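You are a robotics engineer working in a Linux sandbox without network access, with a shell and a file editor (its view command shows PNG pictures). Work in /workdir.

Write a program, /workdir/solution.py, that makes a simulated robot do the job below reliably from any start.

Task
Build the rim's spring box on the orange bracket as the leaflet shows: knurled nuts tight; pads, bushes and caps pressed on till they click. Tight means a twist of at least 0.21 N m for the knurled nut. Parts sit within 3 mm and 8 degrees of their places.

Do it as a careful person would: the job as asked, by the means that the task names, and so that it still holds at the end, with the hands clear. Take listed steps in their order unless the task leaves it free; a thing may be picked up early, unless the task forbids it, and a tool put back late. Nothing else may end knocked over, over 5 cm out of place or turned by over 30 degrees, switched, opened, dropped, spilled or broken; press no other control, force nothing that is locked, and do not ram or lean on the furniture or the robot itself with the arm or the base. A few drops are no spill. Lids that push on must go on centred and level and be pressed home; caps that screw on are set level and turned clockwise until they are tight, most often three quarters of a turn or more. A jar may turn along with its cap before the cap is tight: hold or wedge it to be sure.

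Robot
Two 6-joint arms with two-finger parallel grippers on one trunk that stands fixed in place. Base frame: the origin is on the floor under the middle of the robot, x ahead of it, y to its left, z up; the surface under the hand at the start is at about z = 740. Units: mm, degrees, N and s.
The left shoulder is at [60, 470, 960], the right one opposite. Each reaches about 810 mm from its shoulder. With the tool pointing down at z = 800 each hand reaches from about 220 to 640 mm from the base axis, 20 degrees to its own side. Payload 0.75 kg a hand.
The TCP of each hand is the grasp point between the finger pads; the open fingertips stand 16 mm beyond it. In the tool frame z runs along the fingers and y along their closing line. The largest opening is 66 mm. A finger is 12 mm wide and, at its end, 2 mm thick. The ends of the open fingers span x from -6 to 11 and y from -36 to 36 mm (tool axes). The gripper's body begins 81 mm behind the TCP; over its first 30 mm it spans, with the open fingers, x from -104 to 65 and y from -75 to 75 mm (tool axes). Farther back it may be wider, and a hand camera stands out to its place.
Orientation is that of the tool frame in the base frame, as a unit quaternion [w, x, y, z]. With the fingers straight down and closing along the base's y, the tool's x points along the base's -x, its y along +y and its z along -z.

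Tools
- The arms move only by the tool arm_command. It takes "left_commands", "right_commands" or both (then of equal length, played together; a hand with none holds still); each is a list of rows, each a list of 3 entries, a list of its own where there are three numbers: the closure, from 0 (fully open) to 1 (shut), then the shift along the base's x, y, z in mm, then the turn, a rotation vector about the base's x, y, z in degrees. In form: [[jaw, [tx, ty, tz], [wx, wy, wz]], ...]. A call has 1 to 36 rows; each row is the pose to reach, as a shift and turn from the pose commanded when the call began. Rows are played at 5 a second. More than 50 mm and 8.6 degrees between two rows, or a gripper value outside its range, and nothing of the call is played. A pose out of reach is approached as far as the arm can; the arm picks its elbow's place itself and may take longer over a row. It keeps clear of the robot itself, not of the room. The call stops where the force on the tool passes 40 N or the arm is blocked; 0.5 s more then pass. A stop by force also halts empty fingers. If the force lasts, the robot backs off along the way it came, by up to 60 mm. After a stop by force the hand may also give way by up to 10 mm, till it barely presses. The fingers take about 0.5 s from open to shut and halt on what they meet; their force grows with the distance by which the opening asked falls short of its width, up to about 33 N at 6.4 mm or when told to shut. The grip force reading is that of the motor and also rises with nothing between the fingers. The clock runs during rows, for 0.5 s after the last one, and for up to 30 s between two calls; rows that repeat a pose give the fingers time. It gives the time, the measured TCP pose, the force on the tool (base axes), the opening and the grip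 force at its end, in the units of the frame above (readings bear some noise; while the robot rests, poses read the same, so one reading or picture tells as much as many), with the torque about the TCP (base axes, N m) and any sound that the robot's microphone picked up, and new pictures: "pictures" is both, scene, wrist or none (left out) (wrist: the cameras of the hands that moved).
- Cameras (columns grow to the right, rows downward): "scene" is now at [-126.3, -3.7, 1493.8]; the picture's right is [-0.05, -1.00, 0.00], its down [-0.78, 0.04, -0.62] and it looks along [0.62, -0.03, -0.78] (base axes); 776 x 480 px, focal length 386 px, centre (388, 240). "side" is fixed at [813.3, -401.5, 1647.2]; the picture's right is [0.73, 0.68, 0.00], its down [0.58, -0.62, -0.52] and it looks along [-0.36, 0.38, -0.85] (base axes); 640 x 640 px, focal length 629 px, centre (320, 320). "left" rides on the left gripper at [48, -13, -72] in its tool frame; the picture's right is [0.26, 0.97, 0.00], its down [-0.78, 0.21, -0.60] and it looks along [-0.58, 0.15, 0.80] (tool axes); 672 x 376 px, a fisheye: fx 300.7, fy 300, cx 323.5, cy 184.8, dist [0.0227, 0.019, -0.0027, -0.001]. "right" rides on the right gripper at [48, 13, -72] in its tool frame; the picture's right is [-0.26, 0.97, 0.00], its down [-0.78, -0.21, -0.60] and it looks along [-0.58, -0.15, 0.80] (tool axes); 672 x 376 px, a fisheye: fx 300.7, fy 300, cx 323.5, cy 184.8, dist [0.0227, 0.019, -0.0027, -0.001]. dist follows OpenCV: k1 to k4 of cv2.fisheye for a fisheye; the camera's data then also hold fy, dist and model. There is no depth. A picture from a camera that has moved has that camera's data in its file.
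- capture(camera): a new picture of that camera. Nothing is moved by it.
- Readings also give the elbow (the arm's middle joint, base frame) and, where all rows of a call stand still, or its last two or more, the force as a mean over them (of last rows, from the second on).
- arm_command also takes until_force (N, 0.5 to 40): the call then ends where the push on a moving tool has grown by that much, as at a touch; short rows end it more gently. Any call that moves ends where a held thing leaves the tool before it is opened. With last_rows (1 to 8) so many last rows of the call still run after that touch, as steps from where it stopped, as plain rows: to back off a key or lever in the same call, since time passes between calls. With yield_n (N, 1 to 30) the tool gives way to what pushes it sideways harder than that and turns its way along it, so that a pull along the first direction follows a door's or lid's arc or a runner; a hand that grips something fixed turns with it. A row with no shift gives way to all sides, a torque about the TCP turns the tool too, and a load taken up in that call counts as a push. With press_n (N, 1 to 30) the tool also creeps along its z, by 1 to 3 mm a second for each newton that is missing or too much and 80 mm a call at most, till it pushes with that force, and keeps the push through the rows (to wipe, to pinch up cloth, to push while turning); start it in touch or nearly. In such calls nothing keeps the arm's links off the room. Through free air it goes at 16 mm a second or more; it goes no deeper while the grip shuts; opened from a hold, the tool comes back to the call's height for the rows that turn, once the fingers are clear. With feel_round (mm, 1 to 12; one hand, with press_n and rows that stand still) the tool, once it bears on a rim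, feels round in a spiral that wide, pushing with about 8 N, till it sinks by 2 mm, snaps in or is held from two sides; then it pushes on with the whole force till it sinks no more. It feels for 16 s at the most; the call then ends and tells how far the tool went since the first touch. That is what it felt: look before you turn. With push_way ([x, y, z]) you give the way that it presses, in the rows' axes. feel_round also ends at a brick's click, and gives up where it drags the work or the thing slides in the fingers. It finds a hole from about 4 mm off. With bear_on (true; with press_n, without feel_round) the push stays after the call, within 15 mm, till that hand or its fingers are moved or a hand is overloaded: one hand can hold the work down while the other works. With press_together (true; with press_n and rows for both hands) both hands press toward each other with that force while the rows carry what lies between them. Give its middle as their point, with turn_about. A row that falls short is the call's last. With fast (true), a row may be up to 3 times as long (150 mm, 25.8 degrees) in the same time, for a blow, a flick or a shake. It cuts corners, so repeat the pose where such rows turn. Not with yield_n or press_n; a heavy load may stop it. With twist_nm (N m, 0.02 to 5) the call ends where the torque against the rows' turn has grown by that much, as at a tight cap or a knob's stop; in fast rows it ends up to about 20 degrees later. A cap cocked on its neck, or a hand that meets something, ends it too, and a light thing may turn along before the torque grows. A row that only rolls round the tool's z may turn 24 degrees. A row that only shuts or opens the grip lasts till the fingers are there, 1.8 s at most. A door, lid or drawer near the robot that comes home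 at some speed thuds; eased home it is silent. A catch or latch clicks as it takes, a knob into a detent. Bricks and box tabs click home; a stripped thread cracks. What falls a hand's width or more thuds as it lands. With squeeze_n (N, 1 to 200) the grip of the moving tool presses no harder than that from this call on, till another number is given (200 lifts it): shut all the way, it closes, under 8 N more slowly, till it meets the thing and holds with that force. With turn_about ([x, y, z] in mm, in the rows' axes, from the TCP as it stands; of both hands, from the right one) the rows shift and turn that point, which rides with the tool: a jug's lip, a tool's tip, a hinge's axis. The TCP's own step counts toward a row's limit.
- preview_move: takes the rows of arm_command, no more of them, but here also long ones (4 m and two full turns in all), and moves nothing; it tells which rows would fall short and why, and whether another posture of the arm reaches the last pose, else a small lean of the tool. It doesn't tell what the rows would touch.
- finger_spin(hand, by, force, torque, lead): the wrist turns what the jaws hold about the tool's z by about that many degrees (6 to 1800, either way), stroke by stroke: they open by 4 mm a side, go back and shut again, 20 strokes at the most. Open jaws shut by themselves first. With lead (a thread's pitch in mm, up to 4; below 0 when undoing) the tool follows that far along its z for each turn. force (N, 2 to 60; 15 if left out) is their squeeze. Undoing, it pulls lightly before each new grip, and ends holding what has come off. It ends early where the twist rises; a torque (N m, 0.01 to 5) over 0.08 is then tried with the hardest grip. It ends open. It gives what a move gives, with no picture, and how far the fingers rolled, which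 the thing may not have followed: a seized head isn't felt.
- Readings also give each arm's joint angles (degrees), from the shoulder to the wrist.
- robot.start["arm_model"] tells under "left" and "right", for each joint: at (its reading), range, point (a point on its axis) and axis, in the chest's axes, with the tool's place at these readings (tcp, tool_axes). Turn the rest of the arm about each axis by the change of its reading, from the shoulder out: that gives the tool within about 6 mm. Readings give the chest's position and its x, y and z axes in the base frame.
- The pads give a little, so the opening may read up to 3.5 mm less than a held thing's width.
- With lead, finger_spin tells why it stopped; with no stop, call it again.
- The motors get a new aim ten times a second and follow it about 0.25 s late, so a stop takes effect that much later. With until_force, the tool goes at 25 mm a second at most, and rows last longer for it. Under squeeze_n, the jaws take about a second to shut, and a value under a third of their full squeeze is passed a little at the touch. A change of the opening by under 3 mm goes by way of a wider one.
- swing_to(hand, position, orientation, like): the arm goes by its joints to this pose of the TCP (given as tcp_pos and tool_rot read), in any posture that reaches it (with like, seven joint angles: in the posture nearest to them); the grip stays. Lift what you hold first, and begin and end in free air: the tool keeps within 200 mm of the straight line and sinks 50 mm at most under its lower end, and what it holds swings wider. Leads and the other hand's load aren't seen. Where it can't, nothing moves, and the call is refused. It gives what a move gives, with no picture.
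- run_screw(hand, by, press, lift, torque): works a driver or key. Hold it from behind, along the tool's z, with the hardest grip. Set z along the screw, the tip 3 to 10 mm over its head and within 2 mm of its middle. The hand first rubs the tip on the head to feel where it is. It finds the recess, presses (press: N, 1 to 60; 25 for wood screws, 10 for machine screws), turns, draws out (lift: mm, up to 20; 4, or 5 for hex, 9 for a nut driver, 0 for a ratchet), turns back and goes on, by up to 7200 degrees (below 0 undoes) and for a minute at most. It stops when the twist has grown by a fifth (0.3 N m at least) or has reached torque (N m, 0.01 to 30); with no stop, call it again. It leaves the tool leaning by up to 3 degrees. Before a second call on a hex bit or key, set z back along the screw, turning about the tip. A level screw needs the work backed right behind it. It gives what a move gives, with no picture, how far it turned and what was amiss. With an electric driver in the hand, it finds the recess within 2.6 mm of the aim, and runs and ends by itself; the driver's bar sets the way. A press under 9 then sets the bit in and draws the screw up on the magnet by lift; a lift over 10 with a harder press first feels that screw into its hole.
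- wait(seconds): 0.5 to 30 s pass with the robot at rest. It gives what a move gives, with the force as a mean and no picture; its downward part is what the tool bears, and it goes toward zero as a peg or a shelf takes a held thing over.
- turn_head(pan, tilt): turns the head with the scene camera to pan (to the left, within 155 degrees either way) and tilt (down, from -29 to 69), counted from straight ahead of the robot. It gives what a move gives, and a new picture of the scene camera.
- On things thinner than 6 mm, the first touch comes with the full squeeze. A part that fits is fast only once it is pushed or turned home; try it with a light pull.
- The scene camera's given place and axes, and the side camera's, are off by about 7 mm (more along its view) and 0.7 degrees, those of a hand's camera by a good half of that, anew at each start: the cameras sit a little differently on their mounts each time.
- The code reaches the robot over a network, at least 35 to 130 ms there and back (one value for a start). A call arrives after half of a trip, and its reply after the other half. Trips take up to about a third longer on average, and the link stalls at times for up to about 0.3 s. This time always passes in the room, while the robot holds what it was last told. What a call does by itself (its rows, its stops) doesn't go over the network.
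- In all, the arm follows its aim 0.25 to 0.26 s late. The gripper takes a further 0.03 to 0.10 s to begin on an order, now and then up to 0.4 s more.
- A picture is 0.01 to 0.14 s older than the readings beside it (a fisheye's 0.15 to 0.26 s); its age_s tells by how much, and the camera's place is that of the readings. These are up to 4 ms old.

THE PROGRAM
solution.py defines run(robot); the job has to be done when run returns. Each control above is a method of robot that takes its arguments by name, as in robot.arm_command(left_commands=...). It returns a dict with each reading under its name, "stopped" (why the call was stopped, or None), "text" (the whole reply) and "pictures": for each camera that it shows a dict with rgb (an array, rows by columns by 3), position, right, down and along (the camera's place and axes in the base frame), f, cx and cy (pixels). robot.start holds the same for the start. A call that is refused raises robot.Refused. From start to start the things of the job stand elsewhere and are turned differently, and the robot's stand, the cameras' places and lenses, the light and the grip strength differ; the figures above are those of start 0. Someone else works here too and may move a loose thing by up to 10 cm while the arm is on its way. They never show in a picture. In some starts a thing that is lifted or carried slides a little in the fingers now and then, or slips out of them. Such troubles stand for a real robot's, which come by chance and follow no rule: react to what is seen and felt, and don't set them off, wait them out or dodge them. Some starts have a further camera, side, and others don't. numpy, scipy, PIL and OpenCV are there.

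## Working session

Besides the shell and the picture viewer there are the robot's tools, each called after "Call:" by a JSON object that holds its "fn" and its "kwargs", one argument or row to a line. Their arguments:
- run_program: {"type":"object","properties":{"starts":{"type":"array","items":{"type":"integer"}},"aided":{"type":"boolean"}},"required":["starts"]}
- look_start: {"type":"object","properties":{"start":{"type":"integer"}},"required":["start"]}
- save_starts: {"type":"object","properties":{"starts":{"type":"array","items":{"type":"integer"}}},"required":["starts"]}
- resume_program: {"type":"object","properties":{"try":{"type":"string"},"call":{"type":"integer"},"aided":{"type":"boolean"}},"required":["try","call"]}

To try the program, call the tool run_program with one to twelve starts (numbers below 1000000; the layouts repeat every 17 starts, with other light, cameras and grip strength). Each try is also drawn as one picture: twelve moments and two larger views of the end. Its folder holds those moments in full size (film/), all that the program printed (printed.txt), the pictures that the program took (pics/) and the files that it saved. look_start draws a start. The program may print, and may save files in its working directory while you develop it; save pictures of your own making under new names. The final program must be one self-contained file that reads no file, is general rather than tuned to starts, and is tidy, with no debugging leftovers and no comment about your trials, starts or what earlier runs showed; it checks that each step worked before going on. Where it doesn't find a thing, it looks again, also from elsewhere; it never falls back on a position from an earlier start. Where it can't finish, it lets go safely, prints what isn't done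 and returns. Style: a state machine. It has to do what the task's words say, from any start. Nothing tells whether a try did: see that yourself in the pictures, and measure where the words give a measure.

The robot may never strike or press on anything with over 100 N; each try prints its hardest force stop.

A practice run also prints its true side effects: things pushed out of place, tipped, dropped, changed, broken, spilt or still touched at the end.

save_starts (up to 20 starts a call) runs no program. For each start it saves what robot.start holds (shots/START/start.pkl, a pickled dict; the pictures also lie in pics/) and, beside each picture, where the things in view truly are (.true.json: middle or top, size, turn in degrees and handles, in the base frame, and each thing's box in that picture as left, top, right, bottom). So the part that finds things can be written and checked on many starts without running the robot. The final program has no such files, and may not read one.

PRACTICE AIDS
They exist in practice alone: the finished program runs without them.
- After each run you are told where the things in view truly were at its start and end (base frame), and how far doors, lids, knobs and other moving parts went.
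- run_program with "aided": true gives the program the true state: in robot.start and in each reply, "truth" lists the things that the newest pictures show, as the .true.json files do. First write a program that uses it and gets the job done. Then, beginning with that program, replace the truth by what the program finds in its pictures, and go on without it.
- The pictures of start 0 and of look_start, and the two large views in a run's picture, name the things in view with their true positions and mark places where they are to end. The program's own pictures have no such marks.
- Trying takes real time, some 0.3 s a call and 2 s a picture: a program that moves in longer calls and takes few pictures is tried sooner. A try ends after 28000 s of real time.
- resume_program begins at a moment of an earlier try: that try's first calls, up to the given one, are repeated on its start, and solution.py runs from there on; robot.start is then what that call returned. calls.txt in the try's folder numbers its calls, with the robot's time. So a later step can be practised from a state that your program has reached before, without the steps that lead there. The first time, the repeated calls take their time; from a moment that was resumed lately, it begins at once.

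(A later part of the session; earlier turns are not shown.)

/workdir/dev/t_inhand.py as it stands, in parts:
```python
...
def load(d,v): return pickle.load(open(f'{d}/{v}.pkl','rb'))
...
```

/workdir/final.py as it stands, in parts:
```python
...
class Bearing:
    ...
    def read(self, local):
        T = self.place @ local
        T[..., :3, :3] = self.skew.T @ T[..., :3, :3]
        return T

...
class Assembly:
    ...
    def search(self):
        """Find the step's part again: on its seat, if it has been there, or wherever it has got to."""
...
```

```bash
cd /workdir; python3 - <<'E'
import glob,re,collections
for d in sorted(glob.glob('runs/045_start*'),key=lambda s:int(s.split('start')[1])):
    cur=None; out=[]; last=None; pend=False
    L=open(d+'/log.txt').read().split('\n')
    for i,l in enumerate(L):
        m=re.search(r'==== (\w+) (.*)',l)
        if m:
            cur=m.group(2).strip()
            if m.group(1)=='FIT': last=None
        m=re.search(r'\] push \d+ ([-0-9.]+) \[([^]]*)\]',l)
        if m: last=float(m.group(1))
        if 'snap' in l and 'SAID' in l:
            nxt=[x for x in L[i+1:i+4] if re.search(r'\] (push|feed|dip|felt)',x)]
            f=re.search(r'push \d+ ([-0-9.]+)',nxt[0]).group(1) if nxt and 'push' in nxt[0] else (nxt[0].split('] ')[1][:4] if nxt else '?')
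            out.append(f'{cur}:{last}>{f}')
    print(d[5:],' '.join(out))
E
for s in 12 7 0; do echo; W=150 ./L 045_start$s "FIT thread cap" "part \[|play|settle|sight|in hand|line up|====|CKPT|place|off |hold" | head -32; done
```

```text
045_start0 bush:13.9>felt bush:3.9>-3.4 pad:4.1>feed pad:-1.0>-0.2 pin cap:14.8>14.9 thread cap:7.9>11.3 thread cap:10.0>15.6
045_start1 bush:None>7.5 bush:0.3>0.7 pad:-0.3>0.3 pad:11.7>felt pin cap:9.2>10.5
045_start2 bush:None>8.6 bush:None>dip  pad:3.9>feed pad:0.3>-0.6
045_start4 bush:None>dip  bush:4.5>-2.9 pad:3.2>1.8 pad:11.0>felt pin cap:14.6>18.6
045_start5 bush:None>5.6 bush:2.6>1.1 pad:11.7>felt pad:4.6>-7.0 pin cap:15.8>22.5 thread cap:7.8>11.4 thread cap:6.7>9.3
045_start7 bush:None>7.2 bush:4.6>feed pad:1.9>1.0 pad:3.8>feed pin cap:8.7>9.4 thread cap:3.2>7.1 thread cap:None>feed
045_start9 bush:None>8.4 bush:None>0.2 pad:15.2>felt pad:None>-1.1 pin cap:12.1>15.0 thread cap:6.4>8.6 thread cap:None>feed
045_start12 bush:None>8.8 bush:9.0>felt pad:3.3>feed pad:11.7>felt pin cap:9.6>12.9 thread cap:7.9>11.4 thread cap:6.9>2.6
045_start13 bush:8.6>felt bush:None>dip 
045_start14 bush:None>dip  bush:None>6.9 pad:3.5>feed pad:12.9>felt
045_start15 bush:None>dip  bush:None>7.5 pad:4.0>feed pad:10.9>felt pin cap:11.3>16.3 thread cap:4.5>2.2 thread cap:8.4>9.4
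045_start16 bush:None>feed bush:None>4.5 pad:2.2>3.2 pad:0.6>2.8 pin cap:14.9>14.7 thread cap:8.0>12.9 thread cap:7.2>5.3

859 dip [0.7 -0.8 9.6] [-3.4, -4.9, 0.7]
860 push 5 1.1 [-0. -0.1 5.2] [0.2 2.2 -0.] [-2.1, -4.2, 1.1]
861 feed -2.0 [1.8 -0.3 2.4] [-0. -0.2 0.1] [3.0, 7.2, 0.7]
862 push 5 0.0 [1.8 -0.3 2.4] [-0. -0.5 0.1] [0.6, -0.7, 0.0]
863 push 5 2.3 [1.6 -0.3 2.3] [0. -0.7 0.1] [-0.9, -0.7, 2.3]
864 push 5 5.3 [1.5 -0.4 2.3] [-0.1 -0.6 0.2] [1.5, 2.9, 5.3]
865 push 5 7.9 [1. -0.4 1.6] [-0.1 -0.7 0.2] [1.6, 2.7, 7.9]
866 SAID heard: snap
866 push 5 11.4 [1.1 -0.3 1.3] [-0.1 -0.7 0.2] [2.1, 4.0, 11.4]
867 SAID heard: pop
870 INSPECT thread cap [-0.2 -0.1 1.4 -0. -0.1 -0.] 0.99 1.0 TRUE [320.0,-4.0,848.0]
876 gap 15.2 33.2
897 dip [1.1 0.3 10.8] [0.5, 0.6, 1.6]
898 push 5 2.3 [-0. 0.5 6.2] [0.2 1.2 -0.1] [0.7, -0.6, 2.3]
899 feed -2.0 [0.7 0.3 2.5] [-0.1 -0.4 -0.1] [4.5, 7.6, 0.3]
900 push 5 1.1 [0.6 0.2 2.4] [-0.2 -0.6 -0.1] [0.0, 0.7, 1.1]
901 push 5 6.9 [0.5 0.1 2.] [-0.2 -0.7 0.] [3.8, 6.8, 6.9]
902 SAID heard: snap
902 push 5 2.6 [0.6 0.4 0.9] [-0.1 -1. 0.] [2.4, 3.3, 2.6]
906 INSPECT thread cap [-0.1 -0.1 1.2 -0. -0.1 -0.] 0.89 1.0 TRUE [320.0,-4.0,848.0]
913 END cpu 173

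924 dip [0. 0.3 8.1] [-4.1, -5.6, 0.9]
925 feed -2.0 [1.2 -0.5 3.1] [-0. -0.3 -0.2] [4.5, 7.7, 2.5]
926 push 5 3.7 [1. -0.5 3.1] [-0. -0.5 -0.2] [3.9, 7.0, 3.7]
927 push 5 3.1 [-0. -0.3 3.3] [-0. -0.5 -0.2] [-1.1, -2.0, 3.1]
928 push 5 3.2 [-0.2 -0.2 3.2] [0.1 -0.5 -0.2] [-2.7, -6.3, 3.2]
929 SAID heard: snap
929 push 5 7.1 [0.2 -0.4 2.1] [-0. -0.5 -0.1] [-2.3, -3.8, 7.1]
930 SAID heard: pop
933 INSPECT thread cap [0. 0. 2.8 -0.1 -0.1 -0.] 0.86 1.0 TRUE [341.0,-2.0,848.0]
943 gap 14.6 33.4
962 dip [-0.1 0.2 8.2] [-3.1, -2.6, 1.5]
963 SAID heard: snap
963 feed -2.0 [0.4 -0.2 1.6] [-0. -0.1 0.1] [0.5, 1.9, 13.5]
967 INSPECT thread cap [-0.1 -0.3 1.7 0. -0.1 -0.] 0.9 1.0 TRUE [341.0,-2.0,848.0]
974 END cpu 191

927 dip [0.2 -0. 9.] [-0.6, -1.7, 1.3]
928 feed -2.0 [1. -0.7 3.8] [-0.1 -0.2 0.3] [3.0, 6.2, 1.5]
929 push 5 4.7 [1. -0.7 3.7] [-0.1 -0.9 0.2] [3.5, 6.0, 4.7]
930 push 5 6.3 [0.8 -0.7 3.6] [-0.2 -0.8 0.2] [4.3, 6.8, 6.3]
931 push 5 7.9 [0.7 -0.8 3.6] [-0.2 -0.8 0.2] [1.4, 1.3, 7.9]
932 SAID heard: snap
932 push 5 11.3 [0.6 -0.6 2.5] [-0.3 -0.8 0.2] [1.0, 1.6, 11.3]
936 INSPECT thread cap [0.2 -0. 1.5 -0.1 -0. 0.] 0.88 1.0 TRUE [315.0,-11.0,846.0]
942 gap 14.7 33.0
953 dip [-0. -0.1 9.3] [-0.7, -0.9, 3.1]
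954 feed -2.0 [0.8 -0.5 2.7] [-0. -0.5 0.1] [4.2, 5.6, 0.8]
955 push 5 3.2 [0.5 -0.6 2.7] [0. -0.9 0.1] [5.2, 8.6, 3.2]
956 push 5 2.5 [0.6 -0.8 2.5] [0. -0.9 -0.1] [1.3, 2.8, 2.5]
957 push 5 6.9 [0.5 -0.8 2.3] [0. -0.9 -0.1] [0.1, 0.9, 6.9]
958 push 5 10.0 [0.4 -0.9 2.1] [0. -0.9 0.3] [4.3, 3.7, 10.0]
959 SAID heard: snap
959 push 5 15.6 [0.6 -1. 1.4] [-0. -1. 0.3] [5.2, 6.8, 15.6]
963 INSPECT thread cap [-0. -0.2 1.4 -0. -0.1 -0.] 0.93 1.0 TRUE [315.0,-11.0,846.0]
970 END cpu 192
```

```bash
cd /workdir; grep -h "heard" runs/04[345]_start*/log.txt | sed 's/.*heard: //; s/ |.*//' | sort | uniq -c; grep -n -B3 -A2 "heard: .*pop" runs/04[345]_start*/log.txt | cut -c1-210 | sed 's/runs\///' | head -70
```

```text
      4 pop
    164 snap
      1 thud, thud
044_start1/log.txt-924-[ 887.9 #457] TROUBLE the left arm was stopped in row 3 (left hand): the force on the tool passed its limit at 40 N (the readings are from after the stop); the commanded pose is now 
044_start1/log.txt-925-[ 887.9 #457] ==== RECOVER pad
044_start1/log.txt-926-[ 887.9 #457] CKPT trouble457 call 457
044_start1/log.txt:927:[ 889.2 #459] SAID heard: pop | stopped in row 3 (left hand): the force on the tool passed its limit at 43 N (the readings are from after the stop); the commanded pose is now the mea
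044_start1/log.txt-928-[ 889.2 #459]       play 3 cmd [  56.5   55.9   72.3   10.1   54.2 -121.2] q [  57.3   51.3   67.    10.2   63.3 -119.6] sag [ -0.7   2.7   8.7   0.3 -13.6  -1.8] 536 [-0.4, 0.0, -1.
044_start1/log.txt-929-[ 889.2 #459] TROUBLE the left arm was stopped in row 3 (left hand): the force on the tool passed its limit at 43 N (the readings are from after the stop); the commanded pose is now 
--
044_start10/log.txt-318-[ 259.4 #155] SAID heard: snap
044_start10/log.txt-319-[ 259.4 #155]       play 4 cmd [  49.1   42.8   81.6   11.5   54.  -103.5] q [  48.8   43.5   80.4   11.9   56.3 -103.8] sag [ 0.3 -1.2  0.7 -0.7 -2.2  0.5] 499 [2.3, -1.9, 0.8]
044_start10/log.txt-320-[ 259.4 #155] push 5 0.8 [-1.  -1.   0.5] [ 0.1  0.5 -0.1] [2.3, -1.9, 0.8]
044_start10/log.txt:321:[ 260.6 #156] SAID heard: pop
044_start10/log.txt-322-[ 260.6 #156]       play 3 cmd [  49.1   42.3   81.2   11.3   54.  -103.3] q [  48.8   43.5   80.2   11.9   56.8 -103.7] sag [ 0.3 -1.2  0.7 -0.7 -2.2  0.5] 499 [0.5, 0.5, 1.0]
044_start10/log.txt-323-[ 262.0 #157]       play 3 cmd [  49.1   42.3   81.2   11.3   54.  -103.3] q [  48.8   43.5   80.2   11.8   56.6 -103.7] sag [ 0.3 -1.2  0.7 -0.7 -2.2  0.5] 499 [2.2, -1.8, -2.8]
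--
045_start12/log.txt-1775-[1569.7 #866] SAID heard: snap
045_start12/log.txt-1776-[1569.7 #866]       play 4 cmd [61.4 43.7 61.9 -1.5 74.7  1.9] q [61.3 42.5 63.6 -1.  73.  -1.4] sag [ 0.1 -0.5 -2.8 -0.5  1.3  3.1] 544 [2.1, 4.0, 11.4]
045_start12/log.txt-1777-[1569.7 #866] push 5 11.4 [ 1.1 -0.3  1.3] [-0.1 -0.7  0.2] [2.1, 4.0, 11.4]
045_start12/log.txt:1778:[1570.9 #867] SAID heard: pop
045_start12/log.txt-1779-[1570.9 #867]       play 3 cmd [61.4 42.  60.7 -1.5 74.4  1.7] q [61.3 42.6 63.  -0.9 73.6 -1.4] sag [ 0.1 -0.5 -2.8 -0.5  1.3  3.1] 545 [-4.5, -7.5, -2.1]
045_start12/log.txt-1780-[1572.2 #868]       play 3 cmd [61.4 42.  60.7 -1.5 74.4  1.7] q [61.2 42.6 62.9 -0.9 73.6 -1.5] sag [ 0.1 -0.5 -2.8 -0.5  1.3  3.1] 545 [-1.7, -2.4, -1.7]
--
045_start7/log.txt-1926-[1665.7 #929] SAID heard: snap
045_start7/log.txt-1927-[1665.7 #929]       play 4 cmd [60.3 45.  58.7 -1.5 73.4  6.4] q [60.1 44.2 60.7 -1.1 71.3  3.2] sag [ 0.1 -0.5 -2.8 -0.4  1.9  3.2] 550 [-2.3, -3.8, 7.1]
045_start7/log.txt-1928-[1665.7 #929] push 5 7.1 [ 0.2 -0.4  2.1] [-0.  -0.5 -0.1] [-2.3, -3.8, 7.1]
045_start7/log.txt:1929:[1667.1 #930] SAID heard: pop
045_start7/log.txt-1930-[1667.1 #930]       play 3 cmd [60.2 43.7 57.9 -1.4 73.2  6.4] q [60.1 44.2 60.5 -1.  71.4  3.3] sag [ 0.1 -0.5 -2.8 -0.4  1.9  3.2] 551 [3.0, 3.6, 0.5]
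045_start7/log.txt-1931-[1668.5 #931]       play 3 cmd [60.2 43.7 57.9 -1.4 73.2  6.4] q [60.1 44.2 60.4 -1.  71.5  3.3] sag [ 0.1 -0.5 -2.8 -0.4  1.9  3.2] 551 [-1.1, -0.9, -0.7]
```

```bash
cd /workdir; cat src/e_world.py; cat src/f_plans.py
```

```text
from d_arm import *  #dev

# ----------------------------------------------------------------------------
# Where things are
# ----------------------------------------------------------------------------

class Part:
    """A small part: the site that it lies on or is fitted to, and its pose there."""

    def __init__(self, name, site, pose):
        self.name, self.kind, self.site, self.pose = name, KINDS[name], site, pose
        self.fitted = self.strayed = False


def top_view(picture, paint, height, cell):
    """Likeness to a paint on a level grid over the table, from -0.5 to 0.5 and 0 where unseen; and the grid."""
    xs, ys = np.arange(252, 860, cell), np.arange(-540, 541, cell)
    grid = np.stack(np.meshgrid(xs, ys, [TABLE_Z + height], indexing='ij'), -1)[:, :, 0]
    pixels = picture.project(carry(inv(picture.told), grid))
    return (sample(picture.likeness(paint), pixels) - 0.5) * np.float32(picture.shows(pixels)), grid


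def find_slab(picture, slab, taken):
    """Best place for a site's base plate in the head's picture, away from the plates already taken."""
    cell, border = 4, 14
    low, high = slab.corners.min(0), slab.corners.max(0)
    view, grid = top_view(picture, slab.paint, high[2], cell)
    for other in taken:
        flat = carry(inv(other.pose), grid) * [1, 1, 0] + UP
        view[other.distance(flat) < 8] = -0.5
    span = np.arange(-42, 43) * cell
    patch = np.stack(np.meshgrid(span, span, [1.0], indexing='ij'), -1)[:, :, 0]
    best = (-np.inf, None)
    for angle in range(-60, 61, 3):
        local = patch @ rot(z=angle)
        outside = np.maximum(low - local, local - high)[..., :2].max(-1)
        inner, ring = outside < 0, (outside > 2) & (outside < border)
        score = cv2.filter2D(view, -1, np.float32(inner / inner.sum() - ring / ring.sum()),
                             borderType=cv2.BORDER_CONSTANT)
        peak = np.unravel_index(np.argmax(score), score.shape)
        if score[peak] > best[0]:
            best = (score[peak], frame((*grid[peak][:2], TABLE_Z), rot(z=angle)))
    return best


class World:
    """The sites (bracket, rocker, trays, rack) as the head sees them, and the parts on them."""

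    def __init__(self, link):
        self.link = link
        self.gains = grey_gains(link.latest['pictures']['scene']['rgb'])
        self.places = {'table': frame(TABLE_Z * UP)}
        self.parts = [Part(name, kind.tray, slot) for name, kind in KINDS.items() for slot in kind.slots]

    def solids(self, site, without=None):
        solids = list(SITE_SHAPES[site])
        for part in self.parts:
            if part.site == site and part is not without:
                solids += placed(part.kind.solids, part.pose)
        return solids

    def part(self, name):
        """The next part of some name that is to be fitted, or else the last one that was."""
        return min((part for part in self.parts if part.name == name), key=lambda part: part.fitted)

    def seen_from(self, site, other):
        return inv(self.places[site]) @ self.places[other]

    def on_table(self, site, pose, part):
        """The middle of a part that has some pose at a site, in the table's frame."""
        return carry(self.seen_from('table', site) @ pose, part.kind.height / 2 * UP)

    def scene(self, views, without=None):
        """All known solids, in a frame in which views gives each site's pose."""
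        solids = [solid for site, view in views.items() for solid in placed(self.solids(site, without), view)]
        return solids + placed(ROOM, views['table'] @ inv(self.places['table']))

    def around(self, site, without=None):
        """All known solids in one site's frame."""
        return self.scene({other: self.seen_from(site, other) for other in self.places}, without)

    def head_picture(self, pan, tilt):
        self.link.call('turn_head', pan=pan, tilt=tilt)
        return Picture(self.link.call('capture', camera='scene')['pictures']['scene'], self.gains)

    def survey(self, picture):
        """Find the sites in a picture of the head's; gives those that are missing."""
        taken, missing, platform = [], [], placed(ROOM[1:], inv(picture.told) @ frame((20, 0, 0)))
        for site in SITE_SHAPES:
            shape = self.solids(site)
            if not shape or site == 'table':
                continue
            score, place = find_slab(picture, shape[0], taken)
            if score < 0.3:
                missing.append(site)
                continue
            fit = Fit(picture, shape, inv(picture.told) @ place, (6, 6, 0, 0, 0, 4), platform, (4, 3, 2), step=4.0)
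            self.places[site] = picture.told @ fit.pose
            taken += placed(shape[:1], self.places[site])
            log('survey', site, self.places[site][:2, 3], round(heading(self.places[site]), 1), round(score, 2), round(fit.share, 2))  #dev
        keep('survey', picture, [(self.solids(s), inv(picture.told) @ p) for s, p in self.places.items() if self.solids(s)])  #dev
        return missing

    def bearing(self, hand, site):
        if site not in hand.bearings:
            hand.bearings[site] = Bearing(shifted(self.places[site], hand.offset), hand.skew)
        return hand.bearings[site]

    def expect(self, hand, site):
        """A site's pose in the frame of a hand's camera, by the readings."""
        return hand.mount @ inv(self.bearing(hand, site).local(hand.pose))

    def sight(self, hand, site, picture, doubt=3.0):
        """Fit a site to a hand's picture and learn from it; gives the site's pose in the camera's frame.

        doubt is how far (mm) the site may be from where the hand expects it.
        """
        bearing, read = self.bearing(hand, site), hand.pose
        solids = self.solids(site)
        hiders = hand.in_view()
        expected = self.expect(hand, site)
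        if site == 'table':
            return expected
        for doubt in sorted({doubt, max(doubt, 8.0), max(doubt, 30.0)}):
            steps = np.linspace(-doubt, doubt, 2 * int(np.ceil(doubt / 2.5)) + 1)
            turns = (0,) if doubt < 10 else (-9, -6, -3, 0, 3, 6, 9)
            moves = [frame((x, y, 0), rot(z=a)) for a in turns for x in steps for y in steps]
            start = expected if doubt < 5 else best_guess(picture, solids, expected, moves, hiders, step=6.0)[0]
            fit = Fit(picture, solids, expected, doubt * np.array([0.5, 0.5, 0.3, 0.1, 0.1, 0.2]), hiders,
                      reaches=(8, 5, 3, 3) if doubt < 10 else (16, 12, 8, 5, 3, 3), start=start)
            if fit.share > (0.65 if doubt < 5 else 0.5) and fit.count > min(4 * doubt, 50):
                break
        else:
            log('sight failed', site, fit.share, fit.count, keep('lost ' + site, picture, [(solids, fit.pose, hiders)], expected=expected))  #dev
            return None
        log('  sight', site, untwist(inv(expected) @ fit.pose), 'share', round(fit.share, 2), fit.count, keep(site, picture, [(solids, fit.pose, hiders)], read=read, mount=hand.mount, gap=hand.gap))  #dev
        fresh = not bearing.known
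        bearing.learn(read, inv(fit.pose) @ hand.mount)
        hand.skew = bearing.skew
        hand.offset = np.where([fresh, fresh, True], (bearing.place - self.places[site])[:3, 3], hand.offset)
        hand.bearings.pop('table', None)
        return fit.pose

    def floors(self, site):
        """Points all over the faces on which a part can come to rest at a site."""
        faces = [((200, -520), (720, 520, 0))] * (site == 'table')
        faces += [(low, high) for low, high in map(bounds_of, self.solids(site)) if (high - low)[:2].prod() > 8000]
        floors = [np.stack(np.meshgrid(np.arange(low[0], high[0], 5), np.arange(low[1], high[1], 5), high[2]), -1).reshape(-1, 3)
                  for low, high in faces]
        return [points[LABEL.distance(points) > 9] if site == 'bracket' else points for points in floors]

    def leads(self, picture, views, scene, kind):
        """Where a picture shows a patch that may be a part of some kind: (score, site, point), best first.

        views holds each site's pose in the camera's frame, and scene all the solids known to be there.
        """
        inner = 0.65 * min(kind.radius, max(kind.height / 2, 0.7 * kind.radius), 6 if kind.height > 100 else 20)
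        outer = min(np.hypot(kind.radius, kind.height / 2), 2 * kind.radius) + 3
        ring = np.array([rot(z=turn)[:2, 0] for turn in range(0, 360, 30)])
        found = []
        for site, view in views.items():
            for feet in self.floors(site):
                middle = carry(view, feet + min(kind.radius, kind.height / 2) * UP)
                shown = picture.shows(picture.project(middle), 8) & (middle[:, 2] > 0)
                feet, middle = feet[shown], middle[shown]
                if len(feet):
                    distance = np.linalg.norm(middle, axis=1)
                    spokes = ring * (picture.focal[0] / distance)[:, None, None]
                    inside, outside = (picture.project(middle)[:, None] + radius * spokes for radius in (inner, outer))
                    contrast = np.linalg.norm(sample(picture.rgb, inside) - sample(picture.rgb, outside), axis=2)
                    score = np.percentile(contrast / (contrast + 25), 30, axis=1) * sample(picture.likeness(kind.paint), inside).mean(1)
                    best = np.flatnonzero(score > 0.15)
                    free = first_hit(scene, np.zeros(3), unit(middle[best]))[0] > distance[best]
                    free &= clearance(scene, middle[best, None]) > min(kind.height / 2 - 0.5, 4)
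                    found += [(score[k], site, feet[k], middle[k]) for k in best[free]]
        leads = []
        for lead in sorted(found, key=lambda lead: -lead[0]):
            if len(leads) < 4 and all(length(lead[3] - other[3]) > 25 for other in leads):
                leads.append(lead)
        return [lead[:3] for lead in leads]


def grid(*halves, steps=(1.5, 1.5, 1.5, 3.0, 3.0, 3.0)):
    """Moves that cover so much to each side along and about x, y and z."""
    spans = [np.linspace(-half, half, 2 * int(np.ceil(half / step)) + 1) for half, step in zip(halves, steps)]
    return [twist(v) for v in np.stack(np.meshgrid(*spans), -1).reshape(-1, 6)]


def find_part(picture, solids, pivot, guess, hiders, doubt, slack):
    """Fit a part's solids to a picture; gives its pose in the camera's frame, and the fit.

    pivot is a frame on the part; doubt (how far to search) and slack go by its axes.
    """
    solids = placed(solids, inv(pivot))
    step = 1.0 if len(solids) < 5 else 2.0
    start, _ = best_guess(picture, solids, guess @ pivot, grid(*doubt), hiders, step=1.5 * step, gap=2.5)
    fit = Fit(picture, solids, guess @ pivot, slack, hiders, reaches=(6, 4, 3, 3), step=step, start=start)
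    log('  part', untwist(inv(guess @ pivot) @ fit.pose), 'share', round(fit.share, 2), 'cover', round(fit.cover, 2), fit.count, keep('part', picture, [(solids, fit.pose, hiders)], guess=guess, pivot=pivot))  #dev
    return fit.pose @ inv(pivot), fit


def identify(picture, kind, foot, scene):
    """How a part lies best near a point of a level face (a frame in the camera's); gives a score and its pose."""
    sight_line = np.linspace(0, 1, 30)[:, None] * foot[:3, 3]
    hiders = [solid for solid in scene if clearance([solid], sight_line) < 25 + kind.height / 2]
    long = kind.height > 100
    along = max(kind.height / 2 - kind.radius, 0) + 7.5
    tries = []
    for rest in kind.rests(5 if long else 15):
        lying = abs(rest[2, 2]) < 0.5
        level = frame(R=rot(z=np.degrees(np.arctan2(rest[1, 2], rest[0, 2])) * lying))
        solids = placed(kind.solids, inv(level) @ rest)
        moves = [frame((x, y, 0)) for x in np.linspace(-along, along, 15 if along > 9 else 7) for y in np.linspace(-7.5, 7.5, 7)]
        pose, score = best_guess(picture, solids, foot @ level, moves, hiders, step=2.5, gap=2.0)
        tries.append((score + (not lying), solids, pose, inv(level) @ rest))
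    results = []
    for _, solids, pose, rest in sorted(tries, key=lambda one: -one[0])[:8]:
        fit = Fit(picture, solids, pose, (4, 4, 1.5, 0.3, 0.3, 8), hiders, reaches=(5, 4, 3, 3), step=1.0)
        proof = evidence(picture, solids, fit.pose, hiders) / (2 * np.pi * kind.radius + 2 * kind.height)
        results.append((fit.share * min(fit.cover + 0.4, 1) * min(fit.count / 30, 1) + 0.3 * proof, fit.pose @ rest))
    return max(results, key=lambda result: result[0])
from e_world import *  #dev

# ----------------------------------------------------------------------------
# Planning
# ----------------------------------------------------------------------------

LIFTING_RADIUS = 520.0
BEARABLE_COST = 130.0


def footprint(slab, step=12.0):
    """Points round the edge of a base plate."""
    return np.vstack([a + np.outer(np.linspace(0, 1, 2 + int(length(b - a) / step)), b - a)
                      for a, b, _, _ in slab.edges if a[2] == b[2] > 0])


def plates(world, but):
    """The base plates of all sites but one."""
    return [solid for site, place in world.places.items() if site not in (but, 'table')
            for solid in placed(world.solids(site)[:1], place)]


def free_spot(world, spot):
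    """The place (x, y, heading) nearest to a spot at which the bracket keeps off the trays."""
    others, edge = plates(world, 'bracket'), footprint(SITE_SHAPES['bracket'][0]) * [1, 1, 0.5]
    changes = np.array([(x, y, 0) for x in range(-12, 1, 3) for y in range(-9, 10, 3)], float)
    room = clearance(others, np.array([carry(standing(*(spot + change)), edge) for change in changes]))
    return spot + changes[np.argmin((changes ** 2).sum(1) + 4 * np.maximum(12 - room, 0) ** 2)]


def slide_path(world, goal):
    """Places of the bracket from where it stands to goal (x, y, heading), keeping off the trays."""
    start = world.places['bracket']
    first = np.array([start[0, 3], start[1, 3], heading(start)])
    others = plates(world, 'bracket')
    edge = footprint(SITE_SHAPES['bracket'][0]) * [1, 1, 0.5]
    changes = np.array([(0, y, a) for y in range(-39, 40, 3) for a in range(-21, 22, 3)], float)
    effort = ((changes[:, None] - changes) ** 2).sum(2) * 0.05
    count = max(2, int(abs(goal[0] - first[0]) / 15))
    straight = [first + (np.asarray(goal) - first) * (k + 1) / count for k in range(count)]
    middle = len(changes) // 2
    cost, choices = np.where(np.arange(len(changes)) == middle, 0, np.inf), []
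    for spot in straight:
        points = np.array([carry(standing(*(spot + change)), edge) for change in changes])
        total = cost + effort
        choices.append(total.argmin(1))
        cost = total.min(1) + np.maximum(25 - clearance(others, points), 0) ** 2 * 0.1
    index, path = middle, []
    for spot, choice in zip(straight[::-1], choices[::-1]):
        path.insert(0, standing(*(spot + changes[index])))
        index = choice[index]
    return path


def tow_path(world):
    """Places of the rocker on its way round the trays to where the left arm can lift it."""
    start = world.places['rocker']
    others = plates(world, 'rocker')
    edge = footprint(KINDS['rocker'].solids[0]) * [1, 1, 0.5]
    options = []
    for angle in range(80, 181, 10):
        for count in range(12):
            path = [shifted(start, rot(z=angle)[:, 0] * 30 * k) for k in range(count + 1)]
            inward = (SHOULDERS['left'] - carry(path[-1], FIN)) * [1, 1, 0]
            rest = max(length(inward) - LIFTING_RADIUS, 0)
            path += [shifted(path[-1], unit(inward) * d) for d in np.linspace(0, rest, int(rest / 30) + 2)[1:]]
            room = clearance(others, np.array([carry(place, edge) for place in path[1:]])).min()
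            options.append((30 * count + rest + 40 * max(18 - room, 0), path[1:]))
    return min(options, key=lambda option: option[0])[1]


def standing(x, y, turn):
    return frame((x, y, TABLE_Z), rot(z=turn))


def strain(side, reads):
    """Cost of each of some poses for an arm: infinite out of its range, least upright and in the middle of it."""
    def angle(a, b):
        return np.degrees(np.arccos(np.clip((a * b).sum(-1), -1, 1)))

    along = reads[:, :3, 2]
    wrist = reads[:, :3, 3] - HAND_LENGTH * along - SHOULDERS[side]
    reach = np.linalg.norm(wrist, axis=1)
    droop = (np.arccos(np.minimum(reach / ARM_LENGTH, 1)) - np.arcsin(wrist[:, 2] / reach))[:, None]
    ahead = unit(wrist * [1, 1, 0])
    forearm = np.cos(droop) * ahead - np.sin(droop) * UP
    hinge = unit(np.cross(forearm, along))
    swivel, bend, roll = angle(hinge, np.cross(UP, ahead)), angle(forearm, along), angle(hinge, reads[:, :3, 1])
    tilt = angle(along, -UP)
    cost = (np.maximum(reach - 560, 0) / 10) ** 2 + (np.maximum(28 - bend, 0) / 4) ** 2 + roll * 0.03 + tilt * 0.25
    possible = (reach < FULL_STRETCH - 3) & (reach > 250) & (swivel < 80) & (bend > 12) & (bend < 116) & (roll < 140) & (tilt < 62)
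    return np.where(possible, cost, np.inf)


def crowding(things, bounds, body, tools):
    """Cost of each of some tool poses for how near the gripper's body comes to things, which lie within bounds."""
    wanted = 9.0
    points = np.vstack([carry(tool, body) for tool in tools])
    x, y, z = points.T.copy()
    lows, highs = bounds[:, 0] - wanted, bounds[:, 1] + wanted
    room = np.full(len(tools), wanted)
    for k in np.flatnonzero(((lows < points.max(0)) & (highs > points.min(0))).all(1)):
        near = np.flatnonzero((z < highs[k, 2]) & (x > lows[k, 0]) & (x < highs[k, 0]) & (y > lows[k, 1]) & (y < highs[k, 1]))
        if len(near):
            tool, point = np.divmod(near, len(body))
            underfoot = (bounds[k, 1, 2] < carry(tools[0], TIP)[2] + 1) & (body[point, 2] > TIP[2] - 8)
            np.minimum.at(room, tool, things[k].distance(carry(inv(things[k].pose), points[near])) + wanted * underfoot)
    return (wanted - room) * 3 + np.maximum(2 - room, 0) * 30


def best_approach(world, hand, site, part, seat, hold, rise=0.0):
    """The best turn about its own axis for a part that is to be at seat in some hold; and its cost."""
    bearing = world.bearing(hand, site)
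    seats = seat @ part.kind.turns
    costs = np.maximum(strain(hand.side, bearing.read(seats @ hold)),
                       strain(hand.side, bearing.read(frame(10 * UP) @ seats @ frame(rise * UP) @ hold)))
    best = (seat, np.inf)
    if np.isinf(costs).all():
        return best
    things = [solid for solid in world.around(site, part) if not isinstance(solid, Hole)]
    bounds = np.array([bounds_of(solid) for solid in things])
    body = np.vstack([gripper_points(hand.side, part.kind.width + more) for more in (0, 12)])
    for batch in np.array_split(np.argsort(costs), max(len(costs) // 6, 1)):
        if costs[batch[0]] >= best[1]:
            break
        total = costs[batch] + crowding(things, bounds, body, seats[batch] @ hold)
        best = min(best, (seats[batch[np.argmin(total)]], total.min()), key=lambda option: option[1])
    return best


def choose_hold(world, hand, part, holds, seat=None, rise=0.0):
    """The hold that suits both where a part lies and its seat, the part's pose turned to suit that, and the cost."""
    options = []
    for hold, penalty in holds:
        turned, cost = best_approach(world, hand, part.site, part, part.pose, hold)
        cost += penalty
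        if seat is not None and part.kind.is_round and np.isfinite(cost):
            cost += best_approach(world, hand, 'bracket', part, seat, hold, rise)[1]
        options.append((hold, turned, cost))
        if len(options) > 2 and options[-3][2] < min(options[-2][2], cost, 15):
            break
    return min(options, key=lambda option: option[2])


def berths(world, part):
    """Ways for a part to stand or lie on the table, at places well apart that leave room for the fingers."""
    points = np.array([(x, y, 8.0) for x in range(280, 531, 25) for y in range(-325, 326, 25)])
    things = [solid for solid in world.around('table', part) if solid.paint != 'table']
    room = clearance(things, points[:, None]) - part.kind.height / 2
    spots = []
    for k in np.argsort(0.03 * np.abs(points[:, 1]) - np.minimum(room, 60)):
        if room[k] > 20 and all(length(points[k, :2] - spot[:2, 3]) > 90 for spot in spots):
            spots.append(frame(points[k] * [1, 1, 0]))
    return [spot @ rest for spot in spots[:8] for rest in part.kind.rests(60) if rest[2, 2] > -0.5]


def plan_regrasp(world, hands, part, onward):
    """The first of up to three moves by which a part gets to lie handy, on the table.

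    onward gives the cost of going on from a pose there. Gives the hand, its hold, where it is to lay
    the part, and the hold that it ends in: the part may tip by one step as it is set down.
    """
    holds = part.kind.tumbling_holds()
    poses = berths(world, part)

    def costs(site, pose):
        return [[best_approach(world, hand, site, part, pose, hold)[1] for hold in holds] for hand in hands]

    take = np.array([costs('table', berth) for berth in poses])
    tipped = np.array([np.roll(take, -tip, 2) + 15 * abs(tip) for tip in (-1, 0, 1)])
    leave, rest = tipped.min(0), np.array([onward(berth) for berth in poses])
    for _ in range(2):
        rest = np.minimum(rest, 60 + (take + (leave + rest[:, None, None]).min(0)).min((1, 2)))
    total = costs(part.site, part.pose) + leave + rest[:, None, None]
    berth, hand, hold = best = np.unravel_index(np.argmin(total), total.shape)
    log('regrasp', hands[hand].side, 'hold', 15 * hold, 'tip', np.argmin(tipped[:, berth, hand, hold]) - 1, poses[berth][:3, 3], poses[berth][:3, 2], 'total', total[best], 'rest', rest[berth])  #dev
    if total[best] > 3 * BEARABLE_COST:
        raise Trouble(f'no hand can get at the {part.name}')
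    last = (hold + np.argmin(tipped[:, berth, hand, hold]) - 1) % len(holds)
    return hands[hand], holds[hold], poses[berth], holds[last]
```

```bash
cd /workdir; python3 - <<'E'
import pickle,glob
f=sorted(glob.glob('runs/045_start12/v*_part.pkl'))[-1]
d=pickle.load(open(f,'rb'))
t=d['truth']
print(type(t))
for x in (t if isinstance(t,list) else t.get('things')): 
    if 'nut' in x['name'] or 'bracket' in x['name'] or 'thread' in x['name']: print(x)
E
cat runs/045_start12/printed.txt; ls runs/045_start12 | grep -v pkl; sed -n '700,720p' runs/045_start12/calls.txt | cut -c1-150; cat dev/driver*.py | head -40
```

```text
calls.txt
film
film.png
log.txt
pics
printed.txt
solution.py
700 1266.3 s capture
701 1269.6 s arm_command
702 1271.5 s arm_command
703 1273.7 s arm_command
704 1275.5 s arm_command
705 1276.5 s arm_command
706 1277.5 s arm_command
707 1278.4 s arm_command
708 1279.4 s arm_command
709 1280.4 s arm_command
710 1281.3 s arm_command
711 1282.3 s arm_command
712 1283.4 s arm_command
713 1284.3 s arm_command
714 1285.3 s arm_command
715 1286.3 s arm_command
716 1287.2 s arm_command
717 1288.2 s arm_command
718 1289.6 s arm_command
719 1291.8 s arm_command
720 1291.8 s capture
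import sys; sys.path.insert(0,'/workdir/src')
from g_job import *
import traceback
RESUME=('011_start0','dragged',2)
STOP=8
def run(robot):
    try: go(robot)
    except Exception: log(traceback.format_exc())
def bring(j,spot):
    w=j.world
    for k in range(3):
        p=w.places['bracket']
        if length(p[:2,3]-spot[:2])<12 and abs(heading(p))<5: break
        j.drag(spot); j.survey()
    for h in j.hands.values(): h.bearings.pop('bracket',None)
def first(j,name): return [p for p in j.world.parts if p.name==name and p.site!='bracket'][0]
def press(j,h,seat,rise):
    clicks=j.link.clicks
    for d in (rise-3,-2,-6,-10,-16,-24):
        j.feed(h,seat,d,2.5)
        if j.link.clicks>clicks: return
    for n in (15,25):
        r=h.play([h.aim]*5,press_n=n); log('press',n,j.off_seat(h,seat)[:3,3],h.reading('force'),said(r)); h.aim=h.pose
        if j.link.clicks>clicks: return
def snap_on(j,side,name,xy,z,rise):
    h=j.hands[side]; part=first(j,name); seat=frame((*xy,z))
    j.pick(h,part,part.kind.holds,seat,rise)
    seat=j.line_up(h,seat,rise)
    press(j,h,seat,rise)
    j.view(h,4,2); log('at',untwist(j.off_seat(h,seat)))
    j.let_go(h,seat); j.inspect(h,part)
def start(j):
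    for h in j.hands.values(): h.park()
    for h in j.hands.values(): h.calibrate()
    j.survey()
def rocker(j):
    h=j.hands['left']; part=first(j,'rocker'); seat=frame((0,0,20))
    j.pick(h,part,part.kind.holds,seat,88)
    h.move(shifted(h.aim,60*UP),pace=8,rest=2); log('gap',h.gap)
    j.weigh_up(h,h.photograph(),4); j.weigh_up(h,h.photograph(),1)Traceback (most recent call last):
  File "<stdin>", line 3, in <module>
ModuleNotFoundError: No module named 'a_geometry'
```

```bash
cd /workdir; cat src/b_vision.py
```

```text
from a_geometry import *  #dev

# ----------------------------------------------------------------------------
# Pictures
# ----------------------------------------------------------------------------

def ramp(value, low, high):
    return np.clip((value - low) / (high - low), 0, 1)


def grey_gains(rgb):
    """Channel gains that make the picture's prevailing grey neutral."""
    pixels = rgb[::3, ::3].reshape(-1, 3).astype(float)
    pixels = pixels[(pixels.mean(1) > 70) & (pixels.max(1) < 245)]
    tint = pixels / pixels.mean(1, keepdims=True)
    middle = np.median(tint, 0)
    for width in (0.15, 0.08):
        middle = np.median(tint[np.abs(tint - middle).max(1) < width], 0)
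    return 1 / middle


class Picture:
    """A picture with its lens and the camera's pose as the robot tells it."""

    def __init__(self, data, gains):
        self.data = data
        self.gains = gains  #dev
        self.rgb = cv2.GaussianBlur(data['rgb'].astype(np.float32), (0, 0), 0.7) * np.float32(gains)
        self.rgb *= np.clip(120 / max(np.percentile(self.rgb[::4, ::4].mean(2), 75), 1), 0.65, 1.4)
        self.height, self.width = self.rgb.shape[:2]
        axes = Rotation.from_matrix(np.c_[data['right'], data['down'], data['along']])
        self.told = frame(data['position'], axes.as_matrix())
        self.fisheye = data.get('model') == 'fisheye'
        self.focal = np.array([data['f'], data.get('fy', data['f'])])
        self.centre = np.array([data['cx'], data['cy']]) - 0.5
        self.maps = {}

    def project(self, points):
        """Pixels of points in the camera's frame."""
        points = np.asarray(points, float)
        if not self.fisheye:
            return points[..., :2] / np.maximum(points[..., 2:], 1e-3) * self.focal + self.centre
        aside = np.maximum(np.linalg.norm(points[..., :2], axis=-1, keepdims=True), 1e-9)
        angle = np.minimum(np.arctan2(aside, points[..., 2:]), 1.5)
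        bent = angle * np.polyval(np.r_[self.data['dist'][::-1], 1], angle ** 2)
        return points[..., :2] * (bent / aside) * self.focal + self.centre

    def shows(self, pixels, margin=3):
        inside = ((pixels > margin) & (pixels < np.array([self.width, self.height]) - 1 - margin)).all(-1)
        if self.fisheye:
            inside &= np.linalg.norm(pixels - self.centre, axis=-1) < 1.08 * self.focal[0]
        return inside

    def likeness(self, paint):
        """How much each pixel looks like a paint, from 0 to 1."""
        if paint not in self.maps:
            r, g, b = np.moveaxis(self.rgb, -1, 0)
            total = r + g + b + 20
            self.maps[paint] = np.float32(PAINTS[paint]((r - g) / total, (g - b) / total, total / 3))
        return self.maps[paint]


# Each paint as a function of warmth (red over green), yellowness (green over blue) and brightness.
PAINTS = {
    'orange': lambda w, y, v: ramp(w, 0.13, 0.25) * ramp(y, 0.0, 0.05),
    'red': lambda w, y, v: ramp(w, 0.18, 0.32) * ramp(y, 0.09, 0.04),
    'blue': lambda w, y, v: ramp(y, -0.05, -0.13),
    'wood': lambda w, y, v: ramp(y, 0.04, 0.10) * ramp(w, 0.22, 0.16) * ramp(w, 0.0, 0.04),
    'brass': lambda w, y, v: ramp(y - w, 0.07, 0.14),
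    'olive': lambda w, y, v: ramp(y, 0.05, 0.11) * ramp(w, 0.24, 0.15),
    'steel': lambda w, y, v: ramp(w + y, 0.14, 0.03) * ramp(v, 40, 70) * ramp(y, -0.14, -0.07),
    'white': lambda w, y, v: ramp(np.abs(w) + np.abs(y), 0.14, 0.05) * (0.7 * ramp(v, 35, 65) + 0.3 * ramp(v, 90, 170)),
    'black': lambda w, y, v: ramp(v, 90, 60) * ramp(np.abs(w) + np.abs(y), 0.22, 0.12),
    'finger': lambda w, y, v: ramp(v, 100, 55),
}
# These take on the colours round them, so their edges count whatever the colour.
SHINY = ('steel', 'brass', 'white')


def sample(image, pixels):
    pixels = np.float32(pixels)
    values = cv2.remap(image, pixels[..., 0], pixels[..., 1], cv2.INTER_LINEAR, borderMode=cv2.BORDER_REPLICATE)
    return values.reshape(pixels.shape[:-1] + image.shape[2:])


# ----------------------------------------------------------------------------
# Fitting a model's edges to a picture
# ----------------------------------------------------------------------------

class Edges:
    """The edge points of a model that a camera should see, with what hides them taken out."""

    def __init__(self, picture, solids, pose, hiders=(), step=2.0):
        eye = inv(pose)[:3, 3]
        rows, paints, holes = [], [], []
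        for solid in solids:
            part = solid.outline(carry(inv(solid.pose), eye), step)
            R = solid.pose[:3, :3]
            rows.append(np.c_[carry(solid.pose, part[:, :3]), part[:, 3:6] @ R.T, part[:, 6:9] @ R.T, part[:, 9]])
            paints += [solid.paint] * len(part)
            holes += [isinstance(solid, Hole) and solid.paint in SHINY] * len(part)
        rows, paints = np.vstack(rows), np.array(paints)
        everything = list(solids) + placed(hiders, inv(pose))
        sight = rows[:, :3] - eye
        distance = np.linalg.norm(sight, axis=1)
        across = unit(np.cross(rows[:, 3:6], sight))
        across *= np.sign((across * rows[:, 6:9]).sum(1) + 1e-9)[:, None]
        shown = first_hit(everything, eye, unit(sight))[0] > distance - 1.4
        shown &= picture.shows(picture.project(carry(pose, rows[:, :3])))
        depth, index = first_hit(everything, eye, unit(unit(sight) + 0.008 * across))
        behind = np.where(np.isfinite(depth), np.array([s.paint for s in everything])[index], '')
        shown &= (behind != 'finger') | ~np.isin(paints, ('black', 'finger'))
        self.points, self.tangents, self.across = rows[shown, :3], rows[shown, 3:6], across[shown]
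        self.paints, self.holes = paints[shown], np.array(holes)[shown]
        self.bold = (behind != paints)[shown] & (rows[shown, 9] > 0)

    def in_picture(self, picture, pose):
        """Pixel of each point, and the outward normal there."""
        pixels = picture.project(carry(pose, self.points))
        along = unit(picture.project(carry(pose, self.points + 0.1 * self.tangents)) - pixels)
        normals = np.c_[-along[:, 1], along[:, 0]]
        outward = picture.project(carry(pose, self.points + 0.1 * self.across)) - pixels
        return pixels, normals * np.sign((normals * outward).sum(1) + 1e-12)[:, None]

    def paint_along(self, picture, pixels):
        values = np.zeros(pixels.shape[:-1], np.float32)
        for paint in set(self.paints):
            mine = self.paints == paint
            values[mine] = sample(picture.likeness(paint), pixels[mine])
        return values

    def match(self, picture, pose, reach):
        """Look across each point for the picture's edge: its pixel, the normal and a weight."""
        pixels, normals = self.in_picture(picture, pose)
        offsets = np.arange(-reach - 2, reach + 3)
        line = pixels[:, None] + offsets[:, None] * normals[:, None]
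        aside = np.c_[normals[:, 1], -normals[:, 0]][:, None]
        colour = sum(sample(picture.rgb, line + k * aside) for k in (-1, 0, 1)) / 3
        paint = self.paint_along(picture, line)
        slope = np.linalg.norm(colour[:, 2:] - colour[:, :-2], axis=2)
        before, here, after = slope[:, :-2], slope[:, 1:-1], slope[:, 2:]
        inner, outer = paint[:, :-4], paint[:, 4:]
        vague = np.isin(self.paints, SHINY)[:, None] * (0.15 if reach <= 6 else 0.05)
        fitting = np.where(self.bold[:, None], np.maximum(inner - outer, 0) + 0.12 * inner + vague,
                           (0.4 * np.minimum(inner, outer) + vague) * (reach <= 4 + 2 * self.holes)[:, None])
        score = fitting * here / (here + 25) * ((here >= before) & (here > after) & (here > 5))
        score *= picture.shows(line[:, 2:-2], 1)
        best = np.argmax(score * np.exp(-0.5 * (offsets[2:-2] / reach) ** 2), 1)
        pick = np.arange(len(best)), best
        bend = np.minimum(before[pick] - 2 * here[pick] + after[pick], -1e-3)
        found = offsets[2:-2][best] + np.clip(0.5 * (before[pick] - after[pick]) / bend, -0.5, 0.5)
        return pixels + found[:, None] * normals, normals, score[pick] * (1 + 3 * self.holes)


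class Fit:
    """Pose of a model in the camera's frame, refined from a guess on the picture's edges.

    slack is the guess's uncertainty along and about the model's own axes. share tells how
    much of the outline was found again, and cover how much of it has the right paint inside.
    """

    def __init__(self, picture, solids, guess, slack, hiders=(), reaches=(12, 7, 4, 3), step=2.0, start=None):
        self.pose, self.share, self.cover, self.count = guess if start is None else start, 0.0, 0.0, 0
        slack = np.maximum(np.asarray(slack, float), 1e-3)
        state = untwist(inv(guess) @ self.pose)
        for reach in reaches:
            edges = Edges(picture, solids, self.pose, hiders, step)
            if edges.bold.sum() < 8:
                return
            targets, normals, weights = edges.match(picture, self.pose, reach)

            def misses(v):
                return ((picture.project(carry(guess @ twist(v), edges.points)) - targets) * normals).sum(1)

            for width in (reach, reach / 2, reach / 3, reach / 4):
                miss = misses(state)
                slopes = np.transpose([(misses(state + 0.01 * e) - miss) / 0.01 for e in np.eye(6)])
                trust = 0.5 * weights / (1 + (miss / max(width, 0.7)) ** 2) ** 2
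                normal = slopes.T @ (trust[:, None] * slopes) + np.diag(slack ** -2)
                state -= np.linalg.solve(normal, slopes.T @ (trust * miss) + state / slack ** 2)
            self.pose = guess @ twist(state)
        agreed = (np.abs(misses(state)) < 1.5) & (weights > 0.04)
        self.count = int((agreed & edges.bold).sum())
        self.share = self.count / edges.bold.sum()
        pixels, normals = edges.in_picture(picture, self.pose)
        self.cover = float(edges.paint_along(picture, pixels - 3.5 * normals)[edges.bold].mean())


def best_guess(picture, solids, guess, moves, hiders=(), step=4.0, gap=3.0):
    """Of some moves of a model (in its own frame), the one whose outline best parts paint from ground."""
    edges = Edges(picture, solids, guess, hiders, step)
    if edges.bold.sum() < 8:
        return guess, 0.0
    _, normals = edges.in_picture(picture, guess)
    poses = guess @ np.asarray(moves)
    points = np.einsum('mij,nj->nmi', poses[:, :3, :3], edges.points) + poses[:, :3, 3]
    pixels = picture.project(points)
    contrast = sum(edges.paint_along(picture, pixels - k * gap * normals[:, None])
                   - edges.paint_along(picture, pixels + k * gap * normals[:, None]) for k in (1, 2)) / 2
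    step = np.linalg.norm(sample(picture.rgb, pixels - gap * normals[:, None])
                          - sample(picture.rgb, pixels + gap * normals[:, None]), axis=-1)
    contrast += 0.6 * np.isin(edges.paints, SHINY)[:, None] * step / (step + 25)
    scores = (contrast * picture.shows(pixels))[edges.bold].mean(0)
    return poses[np.argmax(scores)], float(scores.max())


def evidence(picture, solids, pose, hiders):
    """By how many mm a model's edges that show in the picture, inner ones too, exceed those that do not."""
    edges = Edges(picture, solids, pose, hiders, 1.0)
    if not len(edges.points):
        return 0.0
    pixels, normals = edges.in_picture(picture, pose)
    colour = sample(picture.rgb, pixels[:, None] + np.arange(-2, 3)[:, None] * normals[:, None])
    slope = np.linalg.norm(colour[:, 2:] - colour[:, :-2], axis=2).max(1)
    return float(((slope - 12) / (slope + 12)).sum())
```

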